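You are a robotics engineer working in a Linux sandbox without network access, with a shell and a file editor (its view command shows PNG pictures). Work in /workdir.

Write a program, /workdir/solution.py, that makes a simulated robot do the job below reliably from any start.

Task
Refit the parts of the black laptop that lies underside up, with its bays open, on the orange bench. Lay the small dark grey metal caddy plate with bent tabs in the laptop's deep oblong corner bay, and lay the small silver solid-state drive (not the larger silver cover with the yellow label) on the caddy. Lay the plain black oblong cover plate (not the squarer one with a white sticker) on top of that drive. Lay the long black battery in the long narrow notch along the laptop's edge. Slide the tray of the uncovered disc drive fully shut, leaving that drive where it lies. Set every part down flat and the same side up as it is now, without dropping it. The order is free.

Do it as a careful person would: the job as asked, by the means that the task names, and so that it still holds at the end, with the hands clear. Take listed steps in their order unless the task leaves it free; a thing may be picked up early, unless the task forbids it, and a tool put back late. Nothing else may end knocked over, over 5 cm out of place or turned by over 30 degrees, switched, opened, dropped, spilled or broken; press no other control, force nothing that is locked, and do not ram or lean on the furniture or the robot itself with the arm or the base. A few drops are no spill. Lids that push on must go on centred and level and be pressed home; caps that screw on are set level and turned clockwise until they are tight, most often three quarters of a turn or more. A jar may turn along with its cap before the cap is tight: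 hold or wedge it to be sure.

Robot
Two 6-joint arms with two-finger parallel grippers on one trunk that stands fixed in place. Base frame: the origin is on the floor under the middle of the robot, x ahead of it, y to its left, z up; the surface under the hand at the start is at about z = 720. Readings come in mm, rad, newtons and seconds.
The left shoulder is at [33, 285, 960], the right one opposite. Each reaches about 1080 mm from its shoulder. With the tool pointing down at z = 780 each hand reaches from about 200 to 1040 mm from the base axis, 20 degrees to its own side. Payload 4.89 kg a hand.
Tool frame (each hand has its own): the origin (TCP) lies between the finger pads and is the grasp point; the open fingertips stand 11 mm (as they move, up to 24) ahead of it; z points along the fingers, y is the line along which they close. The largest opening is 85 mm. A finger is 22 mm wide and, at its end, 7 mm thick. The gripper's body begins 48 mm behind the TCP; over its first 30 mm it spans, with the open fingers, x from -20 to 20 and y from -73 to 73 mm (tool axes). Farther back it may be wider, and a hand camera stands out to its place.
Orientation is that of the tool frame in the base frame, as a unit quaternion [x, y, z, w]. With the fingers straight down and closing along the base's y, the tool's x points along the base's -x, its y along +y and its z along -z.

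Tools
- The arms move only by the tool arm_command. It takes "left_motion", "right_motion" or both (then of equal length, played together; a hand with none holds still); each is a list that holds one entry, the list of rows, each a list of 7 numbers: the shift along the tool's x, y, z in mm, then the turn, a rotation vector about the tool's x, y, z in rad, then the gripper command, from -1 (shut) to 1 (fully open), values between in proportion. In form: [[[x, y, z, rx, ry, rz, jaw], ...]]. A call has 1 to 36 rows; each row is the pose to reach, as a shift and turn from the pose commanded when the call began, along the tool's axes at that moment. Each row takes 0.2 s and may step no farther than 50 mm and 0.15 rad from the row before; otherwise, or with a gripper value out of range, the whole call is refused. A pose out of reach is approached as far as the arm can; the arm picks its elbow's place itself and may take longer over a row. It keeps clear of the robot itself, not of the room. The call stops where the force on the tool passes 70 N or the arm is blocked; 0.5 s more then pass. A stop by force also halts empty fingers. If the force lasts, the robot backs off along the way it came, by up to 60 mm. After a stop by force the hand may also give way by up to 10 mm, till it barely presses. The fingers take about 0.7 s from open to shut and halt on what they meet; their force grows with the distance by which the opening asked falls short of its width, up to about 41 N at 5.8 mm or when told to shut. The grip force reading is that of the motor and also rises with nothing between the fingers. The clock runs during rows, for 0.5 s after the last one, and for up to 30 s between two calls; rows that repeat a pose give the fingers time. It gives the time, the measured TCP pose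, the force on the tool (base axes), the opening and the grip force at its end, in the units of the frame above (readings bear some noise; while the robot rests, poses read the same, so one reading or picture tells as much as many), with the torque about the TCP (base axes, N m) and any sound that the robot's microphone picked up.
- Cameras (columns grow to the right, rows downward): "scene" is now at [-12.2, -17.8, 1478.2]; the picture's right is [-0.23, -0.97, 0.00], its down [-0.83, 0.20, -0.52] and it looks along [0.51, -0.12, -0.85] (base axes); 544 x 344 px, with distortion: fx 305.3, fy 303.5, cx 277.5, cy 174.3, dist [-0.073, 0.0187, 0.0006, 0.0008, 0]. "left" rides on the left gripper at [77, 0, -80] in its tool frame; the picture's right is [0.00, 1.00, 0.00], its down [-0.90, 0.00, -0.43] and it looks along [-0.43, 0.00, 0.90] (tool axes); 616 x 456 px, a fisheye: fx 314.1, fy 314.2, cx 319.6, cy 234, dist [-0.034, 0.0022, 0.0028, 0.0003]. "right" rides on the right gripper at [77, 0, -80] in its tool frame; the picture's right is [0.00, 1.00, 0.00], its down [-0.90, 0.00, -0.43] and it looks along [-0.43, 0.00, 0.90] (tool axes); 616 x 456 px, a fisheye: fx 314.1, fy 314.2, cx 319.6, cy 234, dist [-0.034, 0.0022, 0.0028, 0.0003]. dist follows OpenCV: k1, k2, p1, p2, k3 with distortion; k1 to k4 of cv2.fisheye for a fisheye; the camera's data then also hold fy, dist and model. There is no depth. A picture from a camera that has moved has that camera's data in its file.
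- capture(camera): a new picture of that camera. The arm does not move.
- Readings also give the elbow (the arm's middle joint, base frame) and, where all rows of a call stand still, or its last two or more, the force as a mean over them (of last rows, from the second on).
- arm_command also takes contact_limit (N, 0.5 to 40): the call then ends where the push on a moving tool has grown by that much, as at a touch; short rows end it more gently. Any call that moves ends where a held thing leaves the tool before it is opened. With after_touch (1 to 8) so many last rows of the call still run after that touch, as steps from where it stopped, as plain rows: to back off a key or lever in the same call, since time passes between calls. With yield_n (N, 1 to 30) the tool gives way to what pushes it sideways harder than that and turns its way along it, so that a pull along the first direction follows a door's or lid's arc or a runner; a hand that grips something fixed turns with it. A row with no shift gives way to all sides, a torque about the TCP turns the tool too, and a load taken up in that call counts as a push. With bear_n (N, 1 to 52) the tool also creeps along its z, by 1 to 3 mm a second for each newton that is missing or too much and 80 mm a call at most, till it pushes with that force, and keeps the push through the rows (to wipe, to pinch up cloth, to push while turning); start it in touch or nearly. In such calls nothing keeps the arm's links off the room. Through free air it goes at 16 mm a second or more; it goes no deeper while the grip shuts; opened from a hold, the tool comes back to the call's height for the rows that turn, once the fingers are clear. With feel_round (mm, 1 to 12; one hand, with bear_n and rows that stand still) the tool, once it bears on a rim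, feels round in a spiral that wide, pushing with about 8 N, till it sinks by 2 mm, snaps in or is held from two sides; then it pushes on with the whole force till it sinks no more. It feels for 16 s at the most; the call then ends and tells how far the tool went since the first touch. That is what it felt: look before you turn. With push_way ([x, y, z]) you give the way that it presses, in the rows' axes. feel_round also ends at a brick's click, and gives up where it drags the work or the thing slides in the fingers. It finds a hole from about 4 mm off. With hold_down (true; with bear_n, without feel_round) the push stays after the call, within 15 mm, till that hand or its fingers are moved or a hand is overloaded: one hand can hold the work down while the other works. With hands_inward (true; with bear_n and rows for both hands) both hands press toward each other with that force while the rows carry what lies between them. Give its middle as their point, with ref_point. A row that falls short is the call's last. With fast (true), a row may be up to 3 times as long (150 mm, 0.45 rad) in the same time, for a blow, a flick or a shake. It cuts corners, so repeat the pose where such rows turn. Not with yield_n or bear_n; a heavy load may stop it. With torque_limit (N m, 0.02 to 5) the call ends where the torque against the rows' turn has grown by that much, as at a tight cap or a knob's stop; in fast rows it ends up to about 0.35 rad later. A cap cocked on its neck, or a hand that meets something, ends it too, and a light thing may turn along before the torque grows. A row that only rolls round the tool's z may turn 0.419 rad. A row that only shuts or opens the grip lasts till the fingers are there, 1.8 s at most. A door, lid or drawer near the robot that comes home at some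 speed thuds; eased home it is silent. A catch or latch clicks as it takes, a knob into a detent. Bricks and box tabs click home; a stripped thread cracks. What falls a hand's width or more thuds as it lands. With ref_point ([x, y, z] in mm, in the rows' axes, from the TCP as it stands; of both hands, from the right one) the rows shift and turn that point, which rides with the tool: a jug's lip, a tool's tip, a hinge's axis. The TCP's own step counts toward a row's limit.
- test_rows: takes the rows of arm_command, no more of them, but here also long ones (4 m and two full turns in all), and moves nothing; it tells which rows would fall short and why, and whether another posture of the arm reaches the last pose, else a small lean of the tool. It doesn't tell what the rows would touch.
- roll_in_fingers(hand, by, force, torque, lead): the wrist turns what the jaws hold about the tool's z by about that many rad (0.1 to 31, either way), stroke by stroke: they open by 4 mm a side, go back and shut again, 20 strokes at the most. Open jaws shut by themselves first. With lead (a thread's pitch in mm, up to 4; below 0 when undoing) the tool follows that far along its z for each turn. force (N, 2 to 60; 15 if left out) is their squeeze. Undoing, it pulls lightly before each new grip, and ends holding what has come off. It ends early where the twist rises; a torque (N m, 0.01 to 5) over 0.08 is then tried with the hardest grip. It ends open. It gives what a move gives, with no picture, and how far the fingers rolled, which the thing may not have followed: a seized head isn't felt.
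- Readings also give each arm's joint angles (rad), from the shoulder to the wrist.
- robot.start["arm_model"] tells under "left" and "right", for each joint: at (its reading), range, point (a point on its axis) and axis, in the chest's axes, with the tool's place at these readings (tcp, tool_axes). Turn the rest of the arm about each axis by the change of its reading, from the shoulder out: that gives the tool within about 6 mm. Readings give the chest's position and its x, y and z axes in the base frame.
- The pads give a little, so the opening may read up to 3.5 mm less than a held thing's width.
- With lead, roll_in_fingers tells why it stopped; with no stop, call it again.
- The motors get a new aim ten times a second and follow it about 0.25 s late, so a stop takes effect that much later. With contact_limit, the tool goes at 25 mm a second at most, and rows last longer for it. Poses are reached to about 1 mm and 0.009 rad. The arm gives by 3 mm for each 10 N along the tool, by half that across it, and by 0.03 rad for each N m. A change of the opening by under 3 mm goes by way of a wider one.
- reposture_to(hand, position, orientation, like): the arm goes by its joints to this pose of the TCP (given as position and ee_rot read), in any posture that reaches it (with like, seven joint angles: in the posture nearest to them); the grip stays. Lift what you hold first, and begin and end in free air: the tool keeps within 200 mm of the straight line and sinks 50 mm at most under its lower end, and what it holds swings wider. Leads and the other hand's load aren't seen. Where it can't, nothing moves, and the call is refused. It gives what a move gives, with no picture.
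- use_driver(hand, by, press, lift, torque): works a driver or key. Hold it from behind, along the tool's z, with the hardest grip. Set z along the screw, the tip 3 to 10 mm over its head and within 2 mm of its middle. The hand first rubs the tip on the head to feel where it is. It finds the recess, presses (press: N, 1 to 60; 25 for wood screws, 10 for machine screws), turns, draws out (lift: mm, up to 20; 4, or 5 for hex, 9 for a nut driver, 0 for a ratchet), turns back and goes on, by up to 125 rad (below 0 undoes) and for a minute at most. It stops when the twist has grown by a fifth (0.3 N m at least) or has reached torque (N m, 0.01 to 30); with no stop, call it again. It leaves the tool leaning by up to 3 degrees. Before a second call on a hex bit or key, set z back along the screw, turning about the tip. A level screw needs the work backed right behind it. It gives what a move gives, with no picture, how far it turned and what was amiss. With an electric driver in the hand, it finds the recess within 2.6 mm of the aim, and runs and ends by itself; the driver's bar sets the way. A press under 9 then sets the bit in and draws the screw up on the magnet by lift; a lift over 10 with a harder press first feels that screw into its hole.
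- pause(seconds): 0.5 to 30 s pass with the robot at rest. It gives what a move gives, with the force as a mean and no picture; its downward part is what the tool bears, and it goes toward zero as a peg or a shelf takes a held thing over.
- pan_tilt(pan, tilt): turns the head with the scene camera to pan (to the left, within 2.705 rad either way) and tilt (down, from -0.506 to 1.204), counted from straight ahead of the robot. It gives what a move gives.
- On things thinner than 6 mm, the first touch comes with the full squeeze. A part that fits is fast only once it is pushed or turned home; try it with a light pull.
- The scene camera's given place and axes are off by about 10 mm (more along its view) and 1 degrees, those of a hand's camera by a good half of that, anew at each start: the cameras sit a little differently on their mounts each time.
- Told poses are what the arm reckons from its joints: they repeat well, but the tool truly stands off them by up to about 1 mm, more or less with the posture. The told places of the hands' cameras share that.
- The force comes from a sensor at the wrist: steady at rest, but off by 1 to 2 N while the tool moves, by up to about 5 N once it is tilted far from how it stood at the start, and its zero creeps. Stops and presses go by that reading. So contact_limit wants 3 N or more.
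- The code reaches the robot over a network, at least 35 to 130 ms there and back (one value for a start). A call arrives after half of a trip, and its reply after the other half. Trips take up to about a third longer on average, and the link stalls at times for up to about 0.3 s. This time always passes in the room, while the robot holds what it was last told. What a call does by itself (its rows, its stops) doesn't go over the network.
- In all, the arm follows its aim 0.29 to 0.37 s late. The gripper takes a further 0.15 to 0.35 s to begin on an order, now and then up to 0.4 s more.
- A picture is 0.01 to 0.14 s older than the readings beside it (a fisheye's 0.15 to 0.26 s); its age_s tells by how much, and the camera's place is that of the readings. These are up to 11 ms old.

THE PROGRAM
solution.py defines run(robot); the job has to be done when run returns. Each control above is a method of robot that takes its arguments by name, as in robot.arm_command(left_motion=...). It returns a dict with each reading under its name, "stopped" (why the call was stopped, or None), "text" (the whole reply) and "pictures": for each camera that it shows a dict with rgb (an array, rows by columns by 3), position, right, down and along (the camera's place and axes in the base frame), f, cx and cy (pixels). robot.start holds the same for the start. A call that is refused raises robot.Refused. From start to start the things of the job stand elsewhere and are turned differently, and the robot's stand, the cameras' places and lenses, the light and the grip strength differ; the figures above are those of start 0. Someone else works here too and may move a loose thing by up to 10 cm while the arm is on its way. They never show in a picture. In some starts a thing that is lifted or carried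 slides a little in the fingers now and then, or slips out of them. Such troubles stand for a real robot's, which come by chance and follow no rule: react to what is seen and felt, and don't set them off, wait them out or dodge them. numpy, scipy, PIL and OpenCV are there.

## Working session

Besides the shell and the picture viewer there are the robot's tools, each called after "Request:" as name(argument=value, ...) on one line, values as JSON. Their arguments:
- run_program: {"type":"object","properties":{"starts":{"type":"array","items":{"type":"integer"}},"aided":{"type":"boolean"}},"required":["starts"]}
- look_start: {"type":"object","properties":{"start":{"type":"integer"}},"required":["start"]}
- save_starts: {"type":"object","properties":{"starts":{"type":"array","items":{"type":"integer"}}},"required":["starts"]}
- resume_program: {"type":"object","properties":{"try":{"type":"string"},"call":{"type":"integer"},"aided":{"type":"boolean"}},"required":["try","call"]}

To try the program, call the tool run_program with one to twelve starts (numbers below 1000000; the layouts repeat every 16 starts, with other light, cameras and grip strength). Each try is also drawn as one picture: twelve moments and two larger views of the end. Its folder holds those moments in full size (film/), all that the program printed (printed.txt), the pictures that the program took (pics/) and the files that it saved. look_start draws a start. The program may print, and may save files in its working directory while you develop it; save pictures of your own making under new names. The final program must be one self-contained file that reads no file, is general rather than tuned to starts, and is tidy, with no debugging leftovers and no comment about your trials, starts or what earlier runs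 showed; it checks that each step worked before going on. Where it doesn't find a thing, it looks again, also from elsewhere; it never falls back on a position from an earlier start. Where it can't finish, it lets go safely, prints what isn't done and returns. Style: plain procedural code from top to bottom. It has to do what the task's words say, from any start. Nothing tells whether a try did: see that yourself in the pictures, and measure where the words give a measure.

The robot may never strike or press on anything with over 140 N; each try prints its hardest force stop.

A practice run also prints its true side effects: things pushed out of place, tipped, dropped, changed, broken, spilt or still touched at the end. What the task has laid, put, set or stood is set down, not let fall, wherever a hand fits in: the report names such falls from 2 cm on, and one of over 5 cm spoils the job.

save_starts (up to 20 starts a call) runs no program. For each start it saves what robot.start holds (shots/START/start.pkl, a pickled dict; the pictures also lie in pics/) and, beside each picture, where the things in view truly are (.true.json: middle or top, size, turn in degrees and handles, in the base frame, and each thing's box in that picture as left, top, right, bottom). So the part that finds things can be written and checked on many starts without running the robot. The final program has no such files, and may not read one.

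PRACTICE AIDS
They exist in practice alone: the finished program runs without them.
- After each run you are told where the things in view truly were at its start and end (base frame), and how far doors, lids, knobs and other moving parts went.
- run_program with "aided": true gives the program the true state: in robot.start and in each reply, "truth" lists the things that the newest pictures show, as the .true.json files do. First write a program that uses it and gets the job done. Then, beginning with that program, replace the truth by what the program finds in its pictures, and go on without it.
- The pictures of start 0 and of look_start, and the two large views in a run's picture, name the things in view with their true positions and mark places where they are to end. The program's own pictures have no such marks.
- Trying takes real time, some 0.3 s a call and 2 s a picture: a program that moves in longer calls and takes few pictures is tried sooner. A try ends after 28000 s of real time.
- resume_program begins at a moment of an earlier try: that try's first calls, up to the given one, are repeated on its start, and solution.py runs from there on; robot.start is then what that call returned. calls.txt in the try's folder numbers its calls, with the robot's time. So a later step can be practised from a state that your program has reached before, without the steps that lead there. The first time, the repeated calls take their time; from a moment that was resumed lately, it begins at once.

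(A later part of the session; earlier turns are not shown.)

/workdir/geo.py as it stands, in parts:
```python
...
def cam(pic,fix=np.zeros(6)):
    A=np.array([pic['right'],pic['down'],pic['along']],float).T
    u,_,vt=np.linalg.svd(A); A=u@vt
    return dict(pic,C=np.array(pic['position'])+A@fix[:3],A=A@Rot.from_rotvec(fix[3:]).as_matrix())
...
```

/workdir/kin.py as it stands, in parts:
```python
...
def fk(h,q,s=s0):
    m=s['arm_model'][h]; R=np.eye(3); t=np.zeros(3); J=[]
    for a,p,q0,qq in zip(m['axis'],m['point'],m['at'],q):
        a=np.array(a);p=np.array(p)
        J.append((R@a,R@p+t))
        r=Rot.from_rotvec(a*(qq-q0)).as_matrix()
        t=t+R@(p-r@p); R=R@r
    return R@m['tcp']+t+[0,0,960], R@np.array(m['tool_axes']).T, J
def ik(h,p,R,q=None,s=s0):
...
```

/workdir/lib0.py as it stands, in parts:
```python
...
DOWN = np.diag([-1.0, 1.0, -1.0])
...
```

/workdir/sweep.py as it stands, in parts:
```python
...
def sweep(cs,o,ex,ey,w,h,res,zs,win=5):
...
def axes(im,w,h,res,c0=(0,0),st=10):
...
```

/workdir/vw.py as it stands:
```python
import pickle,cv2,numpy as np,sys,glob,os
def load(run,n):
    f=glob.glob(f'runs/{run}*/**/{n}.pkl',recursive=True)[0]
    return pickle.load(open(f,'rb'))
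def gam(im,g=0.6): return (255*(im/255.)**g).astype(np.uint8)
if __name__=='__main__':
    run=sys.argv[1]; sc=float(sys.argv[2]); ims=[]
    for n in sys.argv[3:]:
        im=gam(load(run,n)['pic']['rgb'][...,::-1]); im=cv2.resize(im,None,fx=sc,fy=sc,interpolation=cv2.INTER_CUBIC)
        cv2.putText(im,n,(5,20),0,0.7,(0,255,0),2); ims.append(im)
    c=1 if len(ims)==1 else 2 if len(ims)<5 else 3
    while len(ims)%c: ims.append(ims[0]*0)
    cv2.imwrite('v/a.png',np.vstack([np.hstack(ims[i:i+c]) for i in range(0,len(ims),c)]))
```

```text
truly, at the start (base frame, mm): disk caddy middle [311.0, 77.0, 723.0], turned 152.0 degrees; laptop disk bay top [640.0, -74.0, 739.0], turned -85.0 degrees; solid-state drive middle [948.0, 83.0, 747.0], turned -103.0 degrees; laptop battery middle [448.0, -27.0, 730.0], turned 104.0 degrees; laptop battery bay top [783.0, 56.0, 735.0], turned -85.0 degrees; service cover middle [434.0, -315.0, 721.0], turned -149.0 degrees; disc tray middle [653.0, 189.0, 756.0], slid to 60.0 (shut 0.0, open 95.0); clear case lid middle [633.0, -400.0, 756.0], turned to 180.0 degrees (shut 0.0, open 180.0); prying pick middle [679.0, -306.0, 745.0], turned -91.0 degrees; screw case middle [635.0, -319.0, 750.0], turned -91.0 degrees; tweezer arm middle [686.0, -414.0, 745.0], turned to -0.0 degrees (shut 0.0, open 3.0); rosin lump middle [642.0, -393.0, 744.0], turned -90.0 degrees; solder coil middle [671.0, -417.0, 746.0], turned -90.0 degrees; laser sled middle [626.0, 197.0, 760.0], slid to 0.0 (shut 0.0, open 16.0); zero knob middle [654.0, 358.0, 755.0], turned to -0.0 degrees (shut -90.0, open 90.0); tweezers middle [693.0, -413.0, 741.0], turned 12.0 degrees
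truly, at the end (base frame, mm): laptop disk bay top [640.0, -74.0, 739.0], turned -85.0 degrees; solid-state drive middle [640.0, -74.0, 748.0], turned -176.0 degrees; laptop battery middle [785.0, 57.0, 745.0], turned 95.0 degrees; laptop battery bay top [783.0, 56.0, 735.0], turned -85.0 degrees; service cover middle [639.0, -56.0, 753.0], turned -175.0 degrees; disc tray middle [653.0, 189.0, 756.0], slid to 60.0 (shut 0.0, open 95.0); memory module middle [701.0, 20.0, 746.0], turned -85.0 degrees; disc drive middle [660.0, 110.0, 758.0], turned -85.0 degrees; far memory clip middle [736.0, 18.0, 748.0], turned to 0.0 degrees (shut 0.0, open 4.0); opened laptop middle [696.0, 31.0, 740.0], turned -85.0 degrees; black laptop lid middle [695.0, 31.0, 723.0], turned to -0.0 degrees (shut 0.0, open 125.0); drive spindle middle [655.0, 172.0, 760.0], turned to 0.0 degrees (shut 0.0, open 360.0); floor fan vanes middle [238.0, -618.0, 990.0], turned to 0.1 degrees (shut 0.0, open 180.0); laser sled middle [626.0, 197.0, 760.0], slid to 0.0 (shut 0.0, open 16.0); mains tester middle [672.0, -161.0, 727.0], turned 5.0 degrees; flat screwdriver middle [715.0, -171.0, 729.0], turned 11.0 degrees
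truly, parts that move: disc tray slides from 0 (shut) to 95 (open) mm: 60 at the start, 60 to 60 on the way, 60 at the end; clear case lid turns from 0 (shut) to 180 (open) degrees: 180 at the start, 180 to 180 on the way, 180 at the end; tweezer arm turns from 0 (shut) to 3 (open) degrees: -0 at the start, -0 to -0 on the way, -0 at the end; laser sled slides from 0 (shut) to 16 (open) mm: 0 at the start, 0 to 0 on the way, 0 at the end; zero knob turns from -90 (shut) to 90 (open) degrees: -0 at the start, -0 to -0 on the way, -0 at the end; floor fan vanes turns from 0 (shut) to 180 (open) degrees: -0.3 at the start, -0.3 to 0.1 on the way, 0.1 at the end; drive spindle turns from 0 (shut) to 360 (open) degrees: -0 at the start, -0 to -0 on the way, 0 at the end; range dial turns from 0 (shut) to 330 (open) degrees: -0 at the start, -0 to -0 on the way, -0 at the end
780.0] -176.0 3 inhand [-0.1  0.6 15.8] 70.4
   T 66 88.9 solid-state drive [640.0, -74.0, 767.0] -176.0 3 inhand [-0.5  0.1 15.6] 70.4
   T 67 92.2 solid-state drive [640.0, -74.0, 757.0] -176.0 4 inhand [ 0.  -0.2 16.2] 70.4
touch 92.2 [639.5, -66.9, 771.6] F [0.5, 0.0, 0.1] M [-0.01, 0.11, 0.01] o 70.4 23.3 stopped in row 14 (left hand): the force on the tool changed by as much as 
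   T 68 94.3 solid-state drive [640.0, -74.0, 748.0] -176.0 0 inhand [ 4.4 -0.1 24. ] 78.5
   tipz 719.9052631578948
   T 82 112.5 service cover [434.0, -315.0, 722.0] -149.0 0 inhand [ 0.1  0.6 12.9] 76.0
shut 112.5 [433.5, -315.4, 734.9] F [0.1, 0.5, -0.2] M [-0.1, 0.03, -0.01] o 76.0 22.6 
   T 83 114.0 service cover [433.0, -315.0, 731.0] -149.0 0 inhand [ 0.3  0.1 13.6] 76.0
   T 84 115.8 service cover [434.0, -315.0, 787.0] -149.0 0 inhand [-0.4  0.6 13.3] 76.0
lifted 115.8 [433.3, -315.0, 800.3] F [0.7, 0.0, -0.1] M [-0.01, 0.09, -0.01] o 76.0 22.7 
   T 86 118.3 service cover [640.0, -55.0, 785.0] -175.0 0 inhand [ 0.5  0.6 13.5] 76.0
   T 87 119.5 service cover [638.0, -56.0, 777.0] -175.0 0 inhand [ 0.8  0.2 13. ] 76.0
   T 88 120.6 service cover [639.0, -56.0, 777.0] -175.0 0 inhand [-0.2  0.4 13. ] 76.0
   T 90 121.6 service cover [639.0, -55.0, 761.0] -175.0 1 inhand [ 0.6  0.6 12.7] 76.0
   T 91 124.8 service cover [639.0, -56.0, 754.0] -175.0 0 inhand [ 0.1  0.  12.7] 76.0
touch 124.8 [638.9, -56.1, 766.7] F [0.9, -0.3, 0.5] M [0.04, 0.1, 0.0] o 76.0 22.9 stopped in row 13 (left hand): the force on the tool changed by as much as 
   T 92 126.8 service cover [639.0, -56.0, 753.0] -175.0 0 inhand [ 0.   0.1 13.6] 82.1
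   T 105 140.7 laptop battery [450.0, -27.0, 730.0] 104.0 0 inhand [-0.4 -3.1 27.9] 41.6
shut 140.7 [452.8, -25.6, 757.9] F [-0.6, 0.5, 3.2] M [0.22, 0.14, 0.09] o 41.6 23.4 
   T 106 143.0 laptop battery [449.0, -27.0, 791.0] 104.0 1 inhand [-0.5 -2.9 28.3] 41.6
lifted 143.0 [451.7, -25.9, 819.3] F [0.4, -0.2, -3.6] M [0.02, 0.07, 0.0] o 41.6 23.0 
   T 108 145.5 laptop battery [785.0, 55.0, 792.0] 95.0 0 inhand [-0.3 -2.5 28. ] 41.6
   T 109 146.6 laptop battery [785.0, 57.0, 772.0] 95.0 1 inhand [ 0.1 -3.  28.1] 41.6
   T 110 147.7 laptop battery [784.0, 57.0, 772.0] 95.0 0 inhand [-0.2 -3.  28. ] 41.6
   T 112 155.1 laptop battery [785.0, 57.0, 745.0] 95.0 0 inhand [ 0.1 -2.7 28. ] 41.6
touch 155.1 [787.6, 57.3, 773.0] F [0.4, 0.1, -2.4] M [-0.09, 0.05, 0.0] o 41.6 22.7 stopped in row 33 (left hand): the force on the tool changed by as much as

start 23: the program ran to its end; ended at 165 s after 120 calls; force stops 0; side effects: none; picture: runs/006_start23/film.png
truly, at the start (base frame, mm): disk caddy middle [375.0, 216.0, 723.0], turned -58.0 degrees; laptop disk bay top [590.0, -74.0, 739.0], turned -85.0 degrees; solid-state drive middle [898.0, 83.0, 747.0], turned -103.0 degrees; laptop battery middle [346.0, -93.0, 730.0], turned -166.0 degrees; laptop battery bay top [733.0, 56.0, 735.0], turned -85.0 degrees; service cover middle [347.0, -267.0, 721.0], turned 1.0 degrees; disc tray middle [603.0, 189.0, 756.0], slid to 60.0 (shut 0.0, open 95.0); red meter plug middle [551.0, 366.0, 758.0], turned -102.0 degrees; zero knob middle [604.0, 358.0, 755.0], turned to -0.0 degrees (shut -90.0, open 90.0); screw case middle [585.0, -319.0, 750.0], turned -91.0 degrees; prying pick middle [629.0, -306.0, 745.0], turned -91.0 degrees; laser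 sled middle [576.0, 197.0, 760.0], slid to 0.0 (shut 0.0, open 16.0); range dial middle [587.0, 402.0, 756.0], turned to -0.0 degrees (shut 0.0, open 330.0); driver bit middle [540.0, -312.0, 747.0], turned -87.0 degrees; clear case lid middle [583.0, -400.0, 756.0], turned to 180.0 degrees (shut 0.0, open 180.0); test lead middle [507.0, 375.0, 730.0]
truly, at the end (base frame, mm): disk caddy middle [590.0, -74.0, 742.0], turned -176.0 degrees; laptop disk bay top [590.0, -74.0, 739.0], turned -85.0 degrees; solid-state drive middle [590.0, -73.0, 748.0], turned -175.0 degrees; laptop battery middle [735.0, 57.0, 745.0], turned 95.0 degrees; laptop battery bay top [733.0, 56.0, 735.0], turned -85.0 degrees; service cover middle [588.0, -56.0, 753.0], turned 5.0 degrees; disc tray middle [603.0, 189.0, 756.0], slid to 60.0 (shut 0.0, open 95.0); memory module middle [651.0, 20.0, 746.0], turned -85.0 degrees; disc drive middle [610.0, 110.0, 758.0], turned -85.0 degrees; far memory clip middle [686.0, 18.0, 748.0], turned to 0.0 degrees (shut 0.0, open 4.0); opened laptop middle [646.0, 31.0, 740.0], turned -85.0 degrees; black laptop lid middle [645.0, 31.0, 723.0], turned to -0.0 degrees (shut 0.0, open 125.0); drive spindle middle [605.0, 172.0, 760.0], turned to 0.0 degrees (shut 0.0, open 360.0); laser sled middle [576.0, 197.0, 760.0], slid to 0.0 (shut 0.0, open 16.0); mains tester middle [622.0, -161.0, 727.0], turned 5.0 degrees; floor fan vanes middle [184.0, -614.0, 990.0], turned to 0.0 degrees (shut 0.0, open 180.0)
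truly, parts that move: disc tray slides from 0 (shut) to 95 (open) mm: 60 at the start, 60 to 60 on the way, 60 at the end; zero knob turns from -90 (shut) to 90 (open) degrees: -0 at the start, -0 to -0 on the way, -0 at the end; laser sled slides from 0 (shut) to 16 (open) mm: 0 at the start, 0 to 0 on the way, 0 at the end; range dial turns from 0 (shut) to 330 (open) degrees: -0 at the start, -0 to -0 on the way, -0 at the end; clear case lid turns from 0 (shut) to 180 (open) degrees: 180 at the start, 180 to 180 on the way, 180 at the end; drive spindle turns from 0 (shut) to 360 (open) degrees: -0 at the start, -0 to -0 on the way, 0 at the end; floor fan vanes turns from 0 (shut) to 180 (open) degrees: 0 at the start, 0 to 0 on the way, 0 at the end; near memory clip turns from 0 (shut) to 4 (open) degrees: 0 at the start, 0 to 0 on the way, 0 at the end
.0] -175.0 4 inhand [ 0.8  0.  15.7] 70.4
   T 63 86.0 solid-state drive [590.0, -73.0, 781.0] -175.0 4 inhand [ 0.6 -0.  15.4] 70.4
   T 64 87.1 solid-state drive [590.0, -73.0, 780.0] -175.0 4 inhand [ 0.6 -0.  15.3] 70.4
   T 66 88.0 solid-state drive [591.0, -73.0, 766.0] -175.0 4 inhand [ 0.7  0.8 15.6] 70.4
   T 67 91.5 solid-state drive [591.0, -73.0, 757.0] -175.0 4 inhand [ 0.8  0.9 15.7] 70.4
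touch 91.5 [589.6, -66.9, 771.5] F [-0.4, -0.4, 1.8] M [0.06, -0.06, 0.06] o 70.4 38.5 stopped in row 14 (left hand): the force on the tool changed by as much as 
   T 68 93.6 solid-state drive [590.0, -73.0, 748.0] -175.0 0 inhand [ 4.8 -0.2 23.8] 78.0
   tipz 719.8052631578947
   T 82 110.8 service cover [348.0, -268.0, 721.0] 1.0 0 inhand [-0.6  0.2 14.2] 75.9
shut 110.8 [347.8, -267.4, 735.2] F [-0.9, 1.3, 3.3] M [-0.05, -0.14, 0.0] o 75.9 38.6 
   T 83 112.3 service cover [348.0, -268.0, 730.0] 1.0 0 inhand [-0.6  0.3 14.2] 75.9
   T 84 114.0 service cover [348.0, -268.0, 787.0] 1.0 1 inhand [-0.6  0.5 13.7] 75.9
lifted 114.0 [347.5, -267.5, 800.7] F [-0.7, -0.3, -0.1] M [0.02, -0.08, 0.0] o 75.9 38.7 
   T 86 116.3 service cover [590.0, -57.0, 786.0] 4.0 0 inhand [-0.2  0.6 13.9] 75.9
   T 87 117.4 service cover [589.0, -56.0, 776.0] 5.0 0 inhand [ 0.2  0.7 13.8] 75.9
   T 90 119.4 service cover [589.0, -56.0, 760.0] 5.0 1 inhand [-0.5  0.9 14.1] 75.9
   T 91 122.6 service cover [588.0, -56.0, 753.0] 5.0 0 inhand [-0.4  0.  13.8] 75.9
touch 122.6 [587.9, -55.6, 766.8] F [-0.1, -0.5, 0.9] M [0.07, -0.04, 0.03] o 75.9 38.3 stopped in row 13 (left hand): the force on the tool changed by as much as 
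   T 105 139.5 laptop battery [346.0, -92.0, 730.0] -166.0 0 inhand [-0.7 -3.8 27. ] 41.6
shut 139.5 [344.5, -88.5, 757.0] F [-0.5, -0.4, -0.3] M [0.11, -0.17, 0.02] o 41.6 38.7 
   T 106 141.8 laptop battery [347.0, -92.0, 793.0] -166.0 0 inhand [-1.  -3.6 26.8] 41.6
lifted 141.8 [345.3, -88.8, 819.8] F [-0.3, -0.5, -2.8] M [0.07, -0.04, -0.01] o 41.6 38.6 
   T 108 145.1 laptop battery [735.0, 58.0, 795.0] 96.0 1 inhand [-0.3 -2.3 26.9] 41.6
   T 109 146.2 laptop battery [735.0, 57.0, 773.0] 95.0 0 inhand [ 0.1 -2.4 27. ] 41.6
   T 110 147.2 laptop battery [736.0, 57.0, 773.0] 96.0 0 inhand [-0.1 -2.5 26.8] 41.6
   T 112 154.4 laptop battery [735.0, 57.0, 745.0] 95.0 0 inhand [-0.2 -3.  27.1] 41.6
touch 154.4 [738.1, 57.4, 772.1] F [-0.9, -0.6, -2.1] M [0.04, -0.13, 0.01] o 41.6 38.6 stopped in row 33 (left hand): the force on the tool changed by as much as
```

```bash
cd /workdir; head -12 runs/006_start16/printed.txt | cut -c1-150; grep -h -E "STOP|SOUND" runs/006*/printed.txt | cut -c1-200; for s in 16 17 18 19 20 21 22 23; do echo $s; grep -E "tipz|^shut" runs/006_start$s/printed.txt | head -4 | cut -c1-110; done; python3 - <<'E'
import sys; sys.path.insert(0,'/workdir')
from kin import *
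for p in ([450,-620,1050],[400,-560,1050],[400,-480,1050],[600,-400,1050],[600,-450,1100],[550,-400,1100]):
    q,ok=ik('right',np.array(p),DOWN); P,Q,J=fk('right',q); print(p,q.round(2),[ (j[1]+[0,0,960]).round().tolist() for j in J[1:5:1]])
E
```

```text
   T 0 0.0 disk caddy [266.0, 9.0, 720.0] 3.0 4 inhand [ 363.1 -200.1  324.2] 85.1
   T 0 0.0 solid-state drive [948.0, 83.0, 747.0] -103.0 6 inhand [-318.9 -126.1  297.2] 85.1
   T 0 0.0 laptop battery [416.0, -76.0, 730.0] 98.0 0 inhand [ 213.1 -285.1  314.2] 85.1
   T 0 0.0 service cover [344.0, -287.0, 721.0] 160.0 0 inhand [ 285.1 -496.1  323.2] 85.1
   T 1 2.5 disc drive [660.0, 110.0, 758.0] -85.0 0 inhand [-30.8 -99.2 286.1] 85.1
   T 9 11.7 opened laptop [696.0, 31.0, 740.0] -85.0 0 inhand [-62.9  -1.4 226.8] 85.1
   tipz 719.7981132075471
   T 34 46.8 disk caddy [238.0, 6.0, 719.0] 4.0 6 inhand [  2.1 -32.2  29.6] 0.0
STOP 34 stopped in row 6 (left hand): the held thing left the tool; the commanded pose is now the measured one
shut 46.8 [270.3, 6.0, 748.6] F [2.5, 1.7, 16.6] M [-0.03, -0.14, 0.0] o 0.0 24.8 stopped in row 6 (left hand): the held thing left the tool; the comm
   T 35 48.1 disk caddy [238.0, 6.0, 719.0] 4.0 7 inhand [  1.  -30.8  30.2] 0.0
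STOP 35 stopped in row 4 (left hand): the held thing left the tool; the commanded pose is now the measured one
STOP 34 stopped in row 6 (left hand): the held thing left the tool; the commanded pose is now the measured one
STOP 35 stopped in row 4 (left hand): the held thing left the tool; the commanded pose is now the measured one
16
   tipz 719.7981132075471
shut 46.8 [270.3, 6.0, 748.6] F [2.5, 1.7, 16.6] M [-0.03, -0.14, 0.0] o 0.0 24.8 stopped in row 6 (left hand)
   tipz 740.4728872569881
shut 81.7 [942.3, 83.4, 762.0] F [-0.9, 1.1, -0.4] M [-0.18, -0.1, -0.07] o 70.4 35.1 
17
   tipz 720.4981132075471
shut 47.4 [274.4, 14.9, 736.1] F [-0.5, 0.9, 2.5] M [-0.04, 0.04, 0.0] o 73.7 34.9 
   tipz 741.5728872569881
shut 78.6 [891.7, 35.0, 762.5] F [0.4, -0.3, 0.4] M [0.03, 0.04, 0.01] o 70.4 34.4 
18
   tipz 719.7981132075471
shut 47.3 [350.4, 261.9, 735.4] F [-0.5, 0.2, 0.7] M [0.01, -0.07, 0.01] o 73.5 43.5 
   tipz 740.0728872569881
shut 80.6 [942.2, 84.2, 762.2] F [-0.3, 2.2, -0.4] M [-0.3, -0.07, -0.15] o 70.1 43.3 
19
   tipz 720.3981132075471
shut 48.2 [310.5, 162.1, 735.8] F [-0.3, -1.0, 3.1] M [0.19, 0.02, -0.04] o 73.6 29.9 
   tipz 741.6728872569881
shut 80.5 [941.4, 33.9, 762.4] F [-0.5, -1.2, 1.1] M [0.14, 0.02, 0.04] o 70.4 29.6 
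20
   tipz 719.7981132075471
shut 47.0 [275.7, 123.7, 735.4] F [0.4, 0.3, 0.2] M [-0.04, 0.04, 0.0] o 73.6 41.0 
   tipz 740.1728872569881
shut 79.8 [891.7, 84.5, 761.6] F [-0.7, -0.3, -0.1] M [0.04, -0.13, -0.01] o 70.1 41.5 
21
   tipz 720.1981132075472
shut 44.8 [374.6, 67.3, 735.6] F [-0.3, -0.2, 2.6] M [0.11, 0.01, 0.01] o 73.6 36.9 
   tipz 740.5728872569881
shut 76.8 [942.4, 84.5, 761.3] F [-0.1, 0.4, -0.2] M [-0.08, -0.04, -0.01] o 70.0 36.4 
22
   tipz 719.6981132075472
shut 47.0 [311.3, 76.8, 735.5] F [0.0, 0.2, 0.5] M [-0.04, -0.01, 0.01] o 73.6 23.0 
   tipz 740.272887256988
shut 80.0 [942.2, 84.5, 761.6] F [0.2, -0.2, 0.0] M [-0.02, 0.0, 0.0] o 70.4 22.3 
23
   tipz 719.7981132075471
shut 46.5 [374.7, 216.4, 735.8] F [0.0, 0.2, 0.3] M [-0.04, 0.01, 0.01] o 73.6 38.7 
   tipz 740.1728872569881
shut 79.5 [892.2, 83.4, 761.7] F [0.0, -1.3, 1.6] M [0.19, 0.09, 0.07] o 70.4 38.4 
[450, -620, 1050] [-0.78 -0.15  0.    1.95  1.8   1.57 -0.78] [[157.0, -322.0, 960.0], [157.0, -322.0, 960.0], [19.0, -369.0, 1380.0], [290.0, -639.0, 1292.0]]
[400, -560, 1050] [-0.76 -0.34  0.    2.09  1.74  1.57 -0.76] [[155.0, -320.0, 960.0], [155.0, -320.0, 960.0], [-39.0, -316.0, 1360.0], [240.0, -583.0, 1292.0]]
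[400, -480, 1050] [-0.57 -0.41  0.    2.13  1.72  1.57 -0.57] [[135.0, -304.0, 960.0], [135.0, -304.0, 960.0], [-79.0, -322.0, 1350.0], [247.0, -532.0, 1292.0]]
[600, -400, 1050] [-0.21  0.1   0.    1.71  1.8   1.57 -0.21] [[89.0, -285.0, 960.0], [89.0, -285.0, 960.0], [103.0, -422.0, 1383.0], [475.0, -503.0, 1292.0]]
[600, -450, 1100] [-0.31  0.08  0.    1.6   1.68  1.57 -0.31] [[102.0, -288.0, 960.0], [102.0, -288.0, 960.0], [95.0, -424.0, 1384.0], [466.0, -541.0, 1342.0]]
[550, -400, 1100] [-0.24 -0.04  0.    1.72  1.68  1.57 -0.24] [[92.0, -286.0, 960.0], [92.0, -286.0, 960.0], [44.0, -409.0, 1385.0], [423.0, -500.0, 1342.0]]
```

View /workdir/runs/006_start16/film.png

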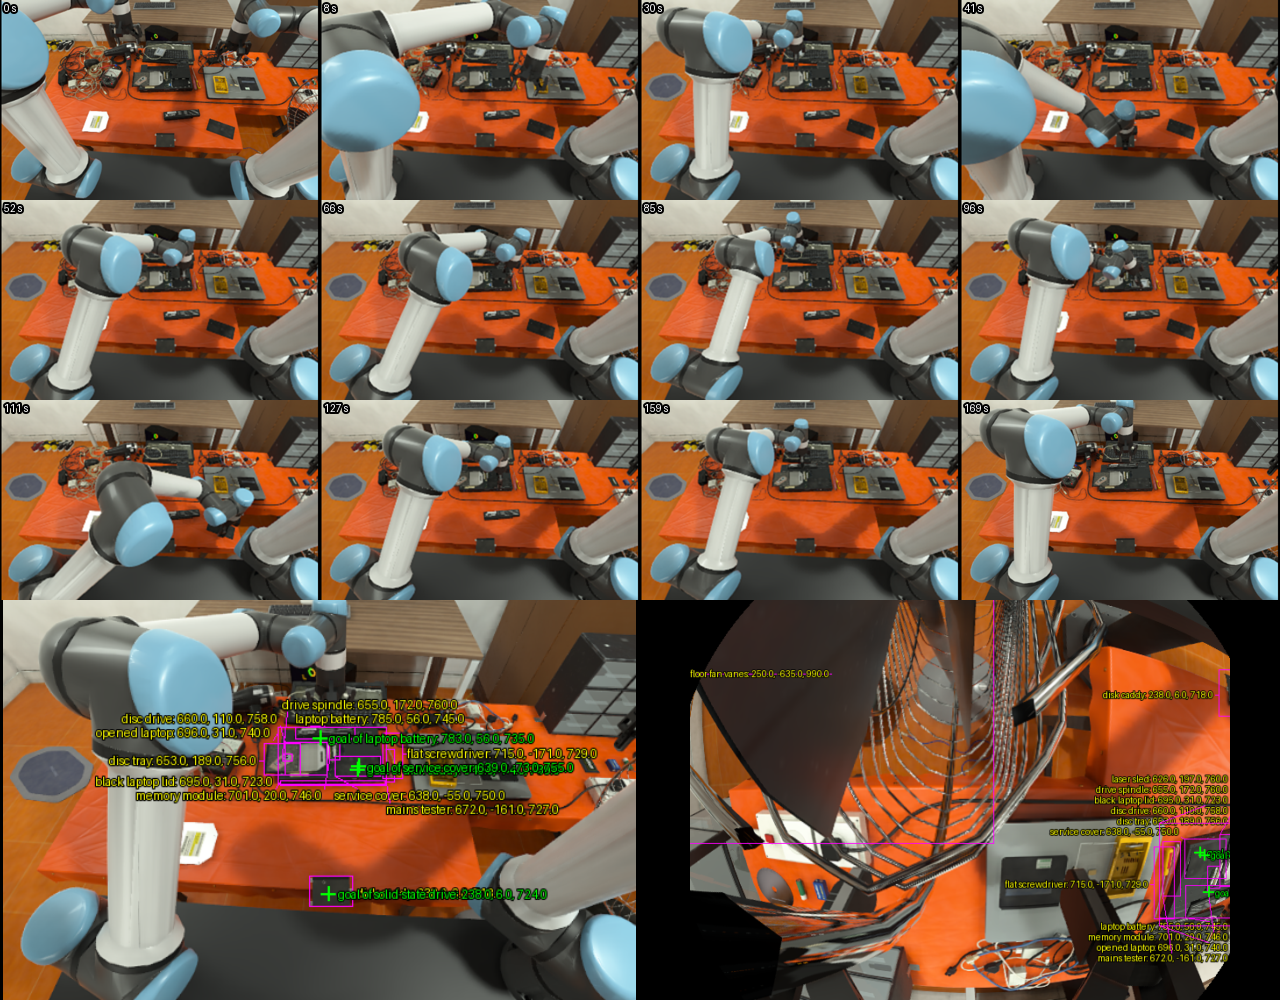

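```bash
cd /workdir; python3 - <<'E'
import re,glob
for f in sorted(glob.glob('runs/006*/printed.txt')):
    d={}
    for l in open(f):
        m=re.match(r'\s+T (\d+) (\S+) (.*?) \[(.*?)\] (\S+) (\S+) inhand \[(.*?)\] (\S+)',l)
        if m:
            v=list(map(float,m[7].split())); w=float(m[8]); W={'disk caddy':73.6,'solid-state drive':70.2,'service cover':76,'laptop battery':41.6}.get(m[3],0)
            if abs(w-W)<0.6 and abs(v[0])<15 and v[2]<35: d.setdefault(m[3],[]).append(v)
    import numpy as np
    print(f[9:16],[(k[:7],np.ptp(v,axis=0).round(1).tolist()) for k,v in d.items()])
E
python3 vw.py 006_start18 0.85 ov1 ov2 cad_over cad_done ssd_over ssd_done cov_over cov_done bat_over
```

```text
start16 [('solid-s', [0.7, 0.7, 0.5]), ('service', [0.9, 0.8, 0.9]), ('laptop ', [0.7, 1.3, 0.6])]
start17 [('disk ca', [1.0, 1.2, 0.8]), ('solid-s', [0.9, 1.0, 0.5]), ('service', [1.4, 1.0, 1.1]), ('laptop ', [0.5, 0.1, 0.4])]
start18 [('disk ca', [1.3, 1.0, 0.6]), ('solid-s', [0.5, 0.7, 0.9]), ('service', [0.7, 0.6, 0.9]), ('laptop ', [0.9, 1.8, 0.9])]
start19 [('disk ca', [0.7, 0.7, 0.9]), ('solid-s', [1.0, 0.7, 0.8]), ('service', [1.1, 1.1, 0.5])]
start20 [('disk ca', [0.7, 1.1, 0.7]), ('solid-s', [0.7, 1.1, 1.3]), ('service', [1.2, 0.5, 0.7])]
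start21 [('disk ca', [1.2, 0.8, 0.5]), ('solid-s', [0.7, 1.2, 0.6]), ('service', [2.0, 0.5, 1.1]), ('laptop ', [1.4, 0.9, 0.7])]
start22 [('disk ca', [1.0, 1.0, 0.9]), ('solid-s', [0.5, 0.8, 0.9]), ('service', [1.2, 0.6, 0.9]), ('laptop ', [0.6, 0.6, 0.4])]
start23 [('disk ca', [0.7, 1.4, 0.7]), ('solid-s', [1.1, 1.0, 0.7]), ('service', [0.8, 0.9, 0.5]), ('laptop ', [1.1, 1.5, 0.3])]
```

View /workdir/v/a.png

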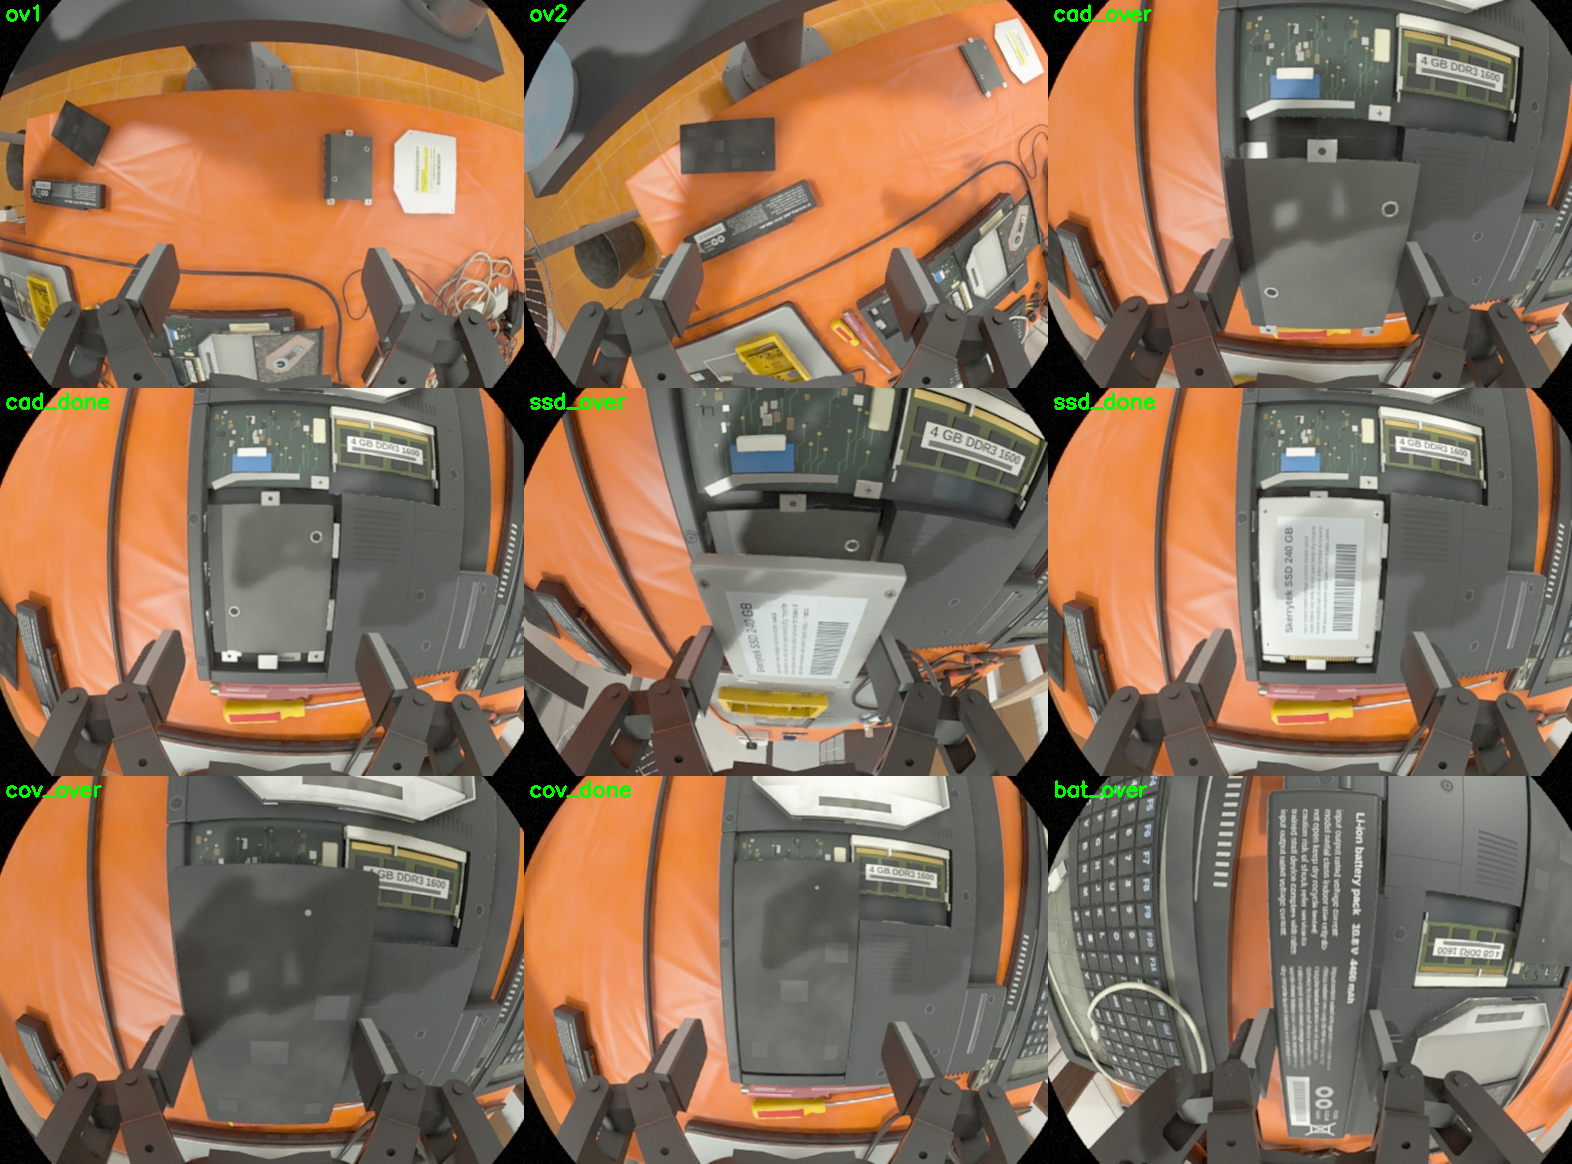

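```bash
cd /workdir; cat > m3.py <<'E'
from ba import *; from sweep import *
import glob
seen={}
for f in glob.glob('runs/006_start18/*.pkl'):
    for t in pickle.load(open(f,'rb'))['truth']: seen[t['name']]=t
for n in ('opened laptop','disc drive','memory module','black laptop lid','disc tray'): print(seen[n])
fix=np.load('fixL0.npy')
def ortho(names,z,c0,w,h,res):
    cs=[cam(load('003',n)['pic'],fix) for n in names.split()]
    cost,cols=sweep(cs,O+EU*c0[0]+EV*c0[1],EU,EV,w,h,res,[z],7)
    im=cols[0][...,::-1].astype(float); im=np.clip((im-40)*1.35,0,255).astype(np.uint8)
    return axes(im,0,0,res,c0,5)
A=ortho('bay bay2 bay4 tray4',748,(85,35),70,160,0.2)
B=ortho('bay bay2 bay4',752,(-5,35),140,160,0.2)
C=ortho('tray tray4',761,(215,35),220,160,0.3)
D=ortho('bbay bbay3 bbay4',752,(110,150),330,75,0.2)
C=cv2.copyMakeBorder(C,0,A.shape[0]-C.shape[0],0,0,0)
top=np.hstack([B,A,C]); D=cv2.copyMakeBorder(D,0,0,0,top.shape[1]-D.shape[1],0)
cv2.imwrite('v/a.png',np.vstack([top,D]))
E
python3 m3.py
```

```text
{'name': 'opened laptop', 'centre': [696.0, 31.0, 740.0], 'size': [334.0, 228.0, 24.0], 'yaw': -85.0, 'tilt': 0, 'foot_top_z': [728.0, 752.0]}
{'name': 'disc drive', 'centre': [660.0, 110.0, 758.0], 'size': [128.0, 128.0, 11.0], 'yaw': -85.0, 'tilt': 0, 'foot_top_z': [752.0, 763.0]}
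{'name': 'memory module', 'centre': [701.0, 20.0, 746.0], 'size': [30.0, 68.0, 3.0], 'yaw': -85.0, 'tilt': 0, 'foot_top_z': [744.0, 747.0]}
{'name': 'black laptop lid', 'centre': [695.0, 31.0, 723.0], 'moves': 'turns', 'axis': [0.09, -1.0, 0.0], 'pivot': [807.0, 41.0, 727.0], 'now': -0.0, 'shut_open': [0.0, 125.0]}
{'name': 'disc tray', 'centre': [653.0, 189.0, 756.0], 'moves': 'slides', 'axis': [-0.09, 1.0, 0.0], 'now': 60.0, 'shut_open': [0.0, 95.0]}
```

View /workdir/v/a.png

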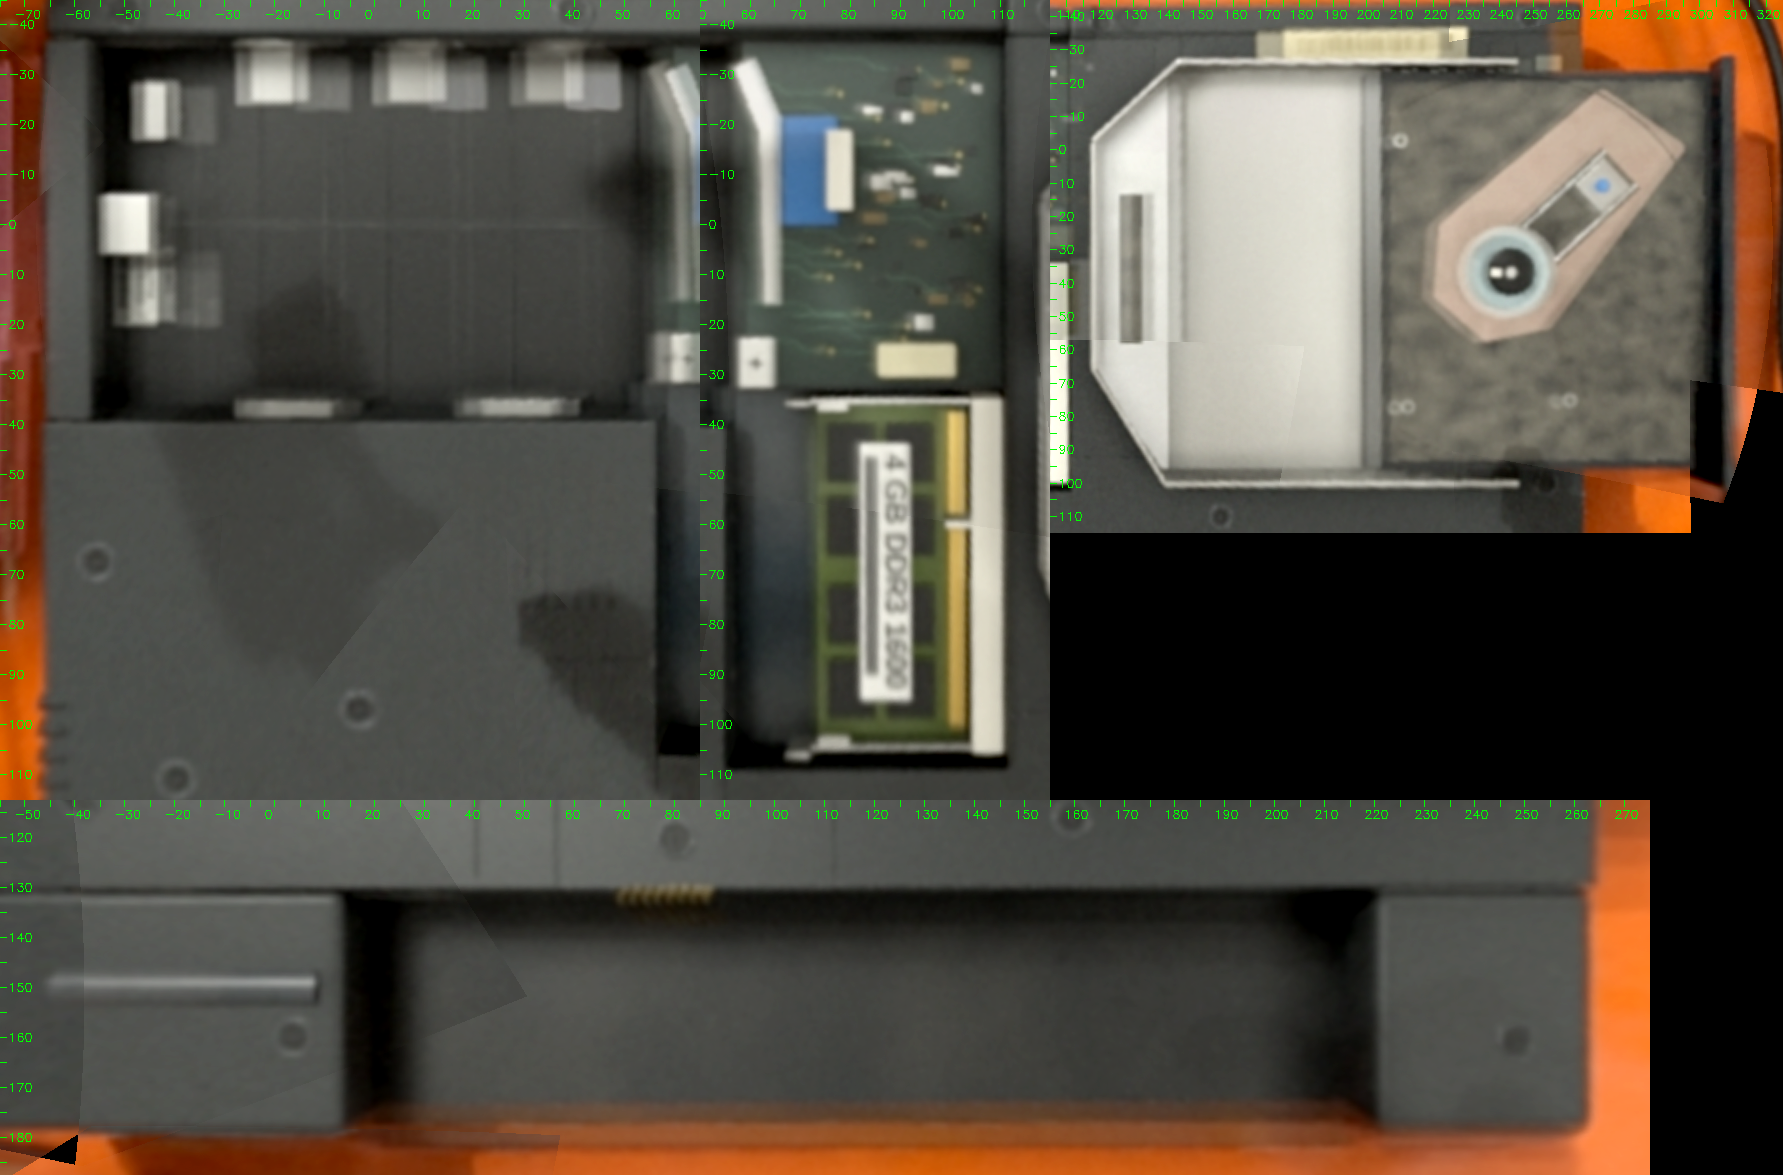

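```bash
cd /workdir; cat > m4.py <<'E'
import pickle,glob
for s in range(16,24):
    o=[]
    for n in ('cad_done','ssd_done','cov_done'):
        try: d=pickle.load(open(f'runs/006_start{s}/{n}.pkl','rb'))
        except Exception: continue
        o+=[(n[:3],t['name'][:4],t['yaw'],t['tilt'],t['foot_top_z']) for t in d['truth'] if t['name']=={'cad':'disk caddy','ssd':'solid-state drive','cov':'service cover'}[n[:3]]]
    print(s,o)
E
python3 m4.py; python3 - <<'E'
import sys; sys.path.insert(0,'/workdir')
from vw import *
ims=[]
for s,n in zip(range(16,24),'cal1 cad_near cov_near ssd_near bat_near cov_done cad_held ssd_held'.split()):
    im=load(f'006_start{s}',n)['pic']['rgb'][...,::-1]; ims.append(cv2.resize(im,None,fx=0.72,fy=0.72,interpolation=cv2.INTER_AREA))
cv2.imwrite('v/a.png',np.vstack([np.hstack(ims[:4]),np.hstack(ims[4:])]))
E
```

```text
16 [('cad', 'disk', 4.0, 8, [710.0, 726.0]), ('ssd', 'soli', -176.0, 0, [739.0, 746.0]), ('cov', 'serv', -175.0, 4, [746.0, 755.0])]
17 [('cad', 'disk', -175.0, 0, [739.0, 744.0]), ('ssd', 'soli', -176.0, 0, [744.0, 751.0]), ('cov', 'serv', -175.0, 0, [751.0, 754.0])]
18 [('cad', 'disk', -174.0, 0, [739.0, 744.0]), ('ssd', 'soli', -175.0, 0, [744.0, 751.0]), ('cov', 'serv', -175.0, 0, [751.0, 754.0])]
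19 [('cad', 'disk', -175.0, 0, [739.0, 744.0]), ('ssd', 'soli', -175.0, 0, [744.0, 751.0])]
20 [('cad', 'disk', 5.0, 0, [739.0, 744.0]), ('ssd', 'soli', -175.0, 0, [744.0, 751.0])]
21 [('cad', 'disk', 5.0, 0, [739.0, 744.0]), ('ssd', 'soli', -175.0, 0, [744.0, 751.0]), ('cov', 'serv', 5.0, 0, [751.0, 754.0])]
22 [('cad', 'disk', -175.0, 0, [739.0, 744.0]), ('ssd', 'soli', -176.0, 0, [744.0, 751.0]), ('cov', 'serv', -175.0, 0, [751.0, 754.0])]
23 [('cad', 'disk', -176.0, 0, [739.0, 744.0]), ('ssd', 'soli', -175.0, 0, [744.0, 751.0]), ('cov', 'serv', 5.0, 0, [751.0, 754.0])]Traceback (most recent call last):
  File "<stdin>", line 5, in <module>
  File "/workdir/vw.py", line 3, in load
    f=glob.glob(f'runs/{run}*/**/{n}.pkl',recursive=True)[0]
      ~~~~~~~~~~~~~~~~~~~~~~~~~~~~~~~~~~~~~~~~~~~~~~~~~~~^^^
IndexError: list index out of range
```

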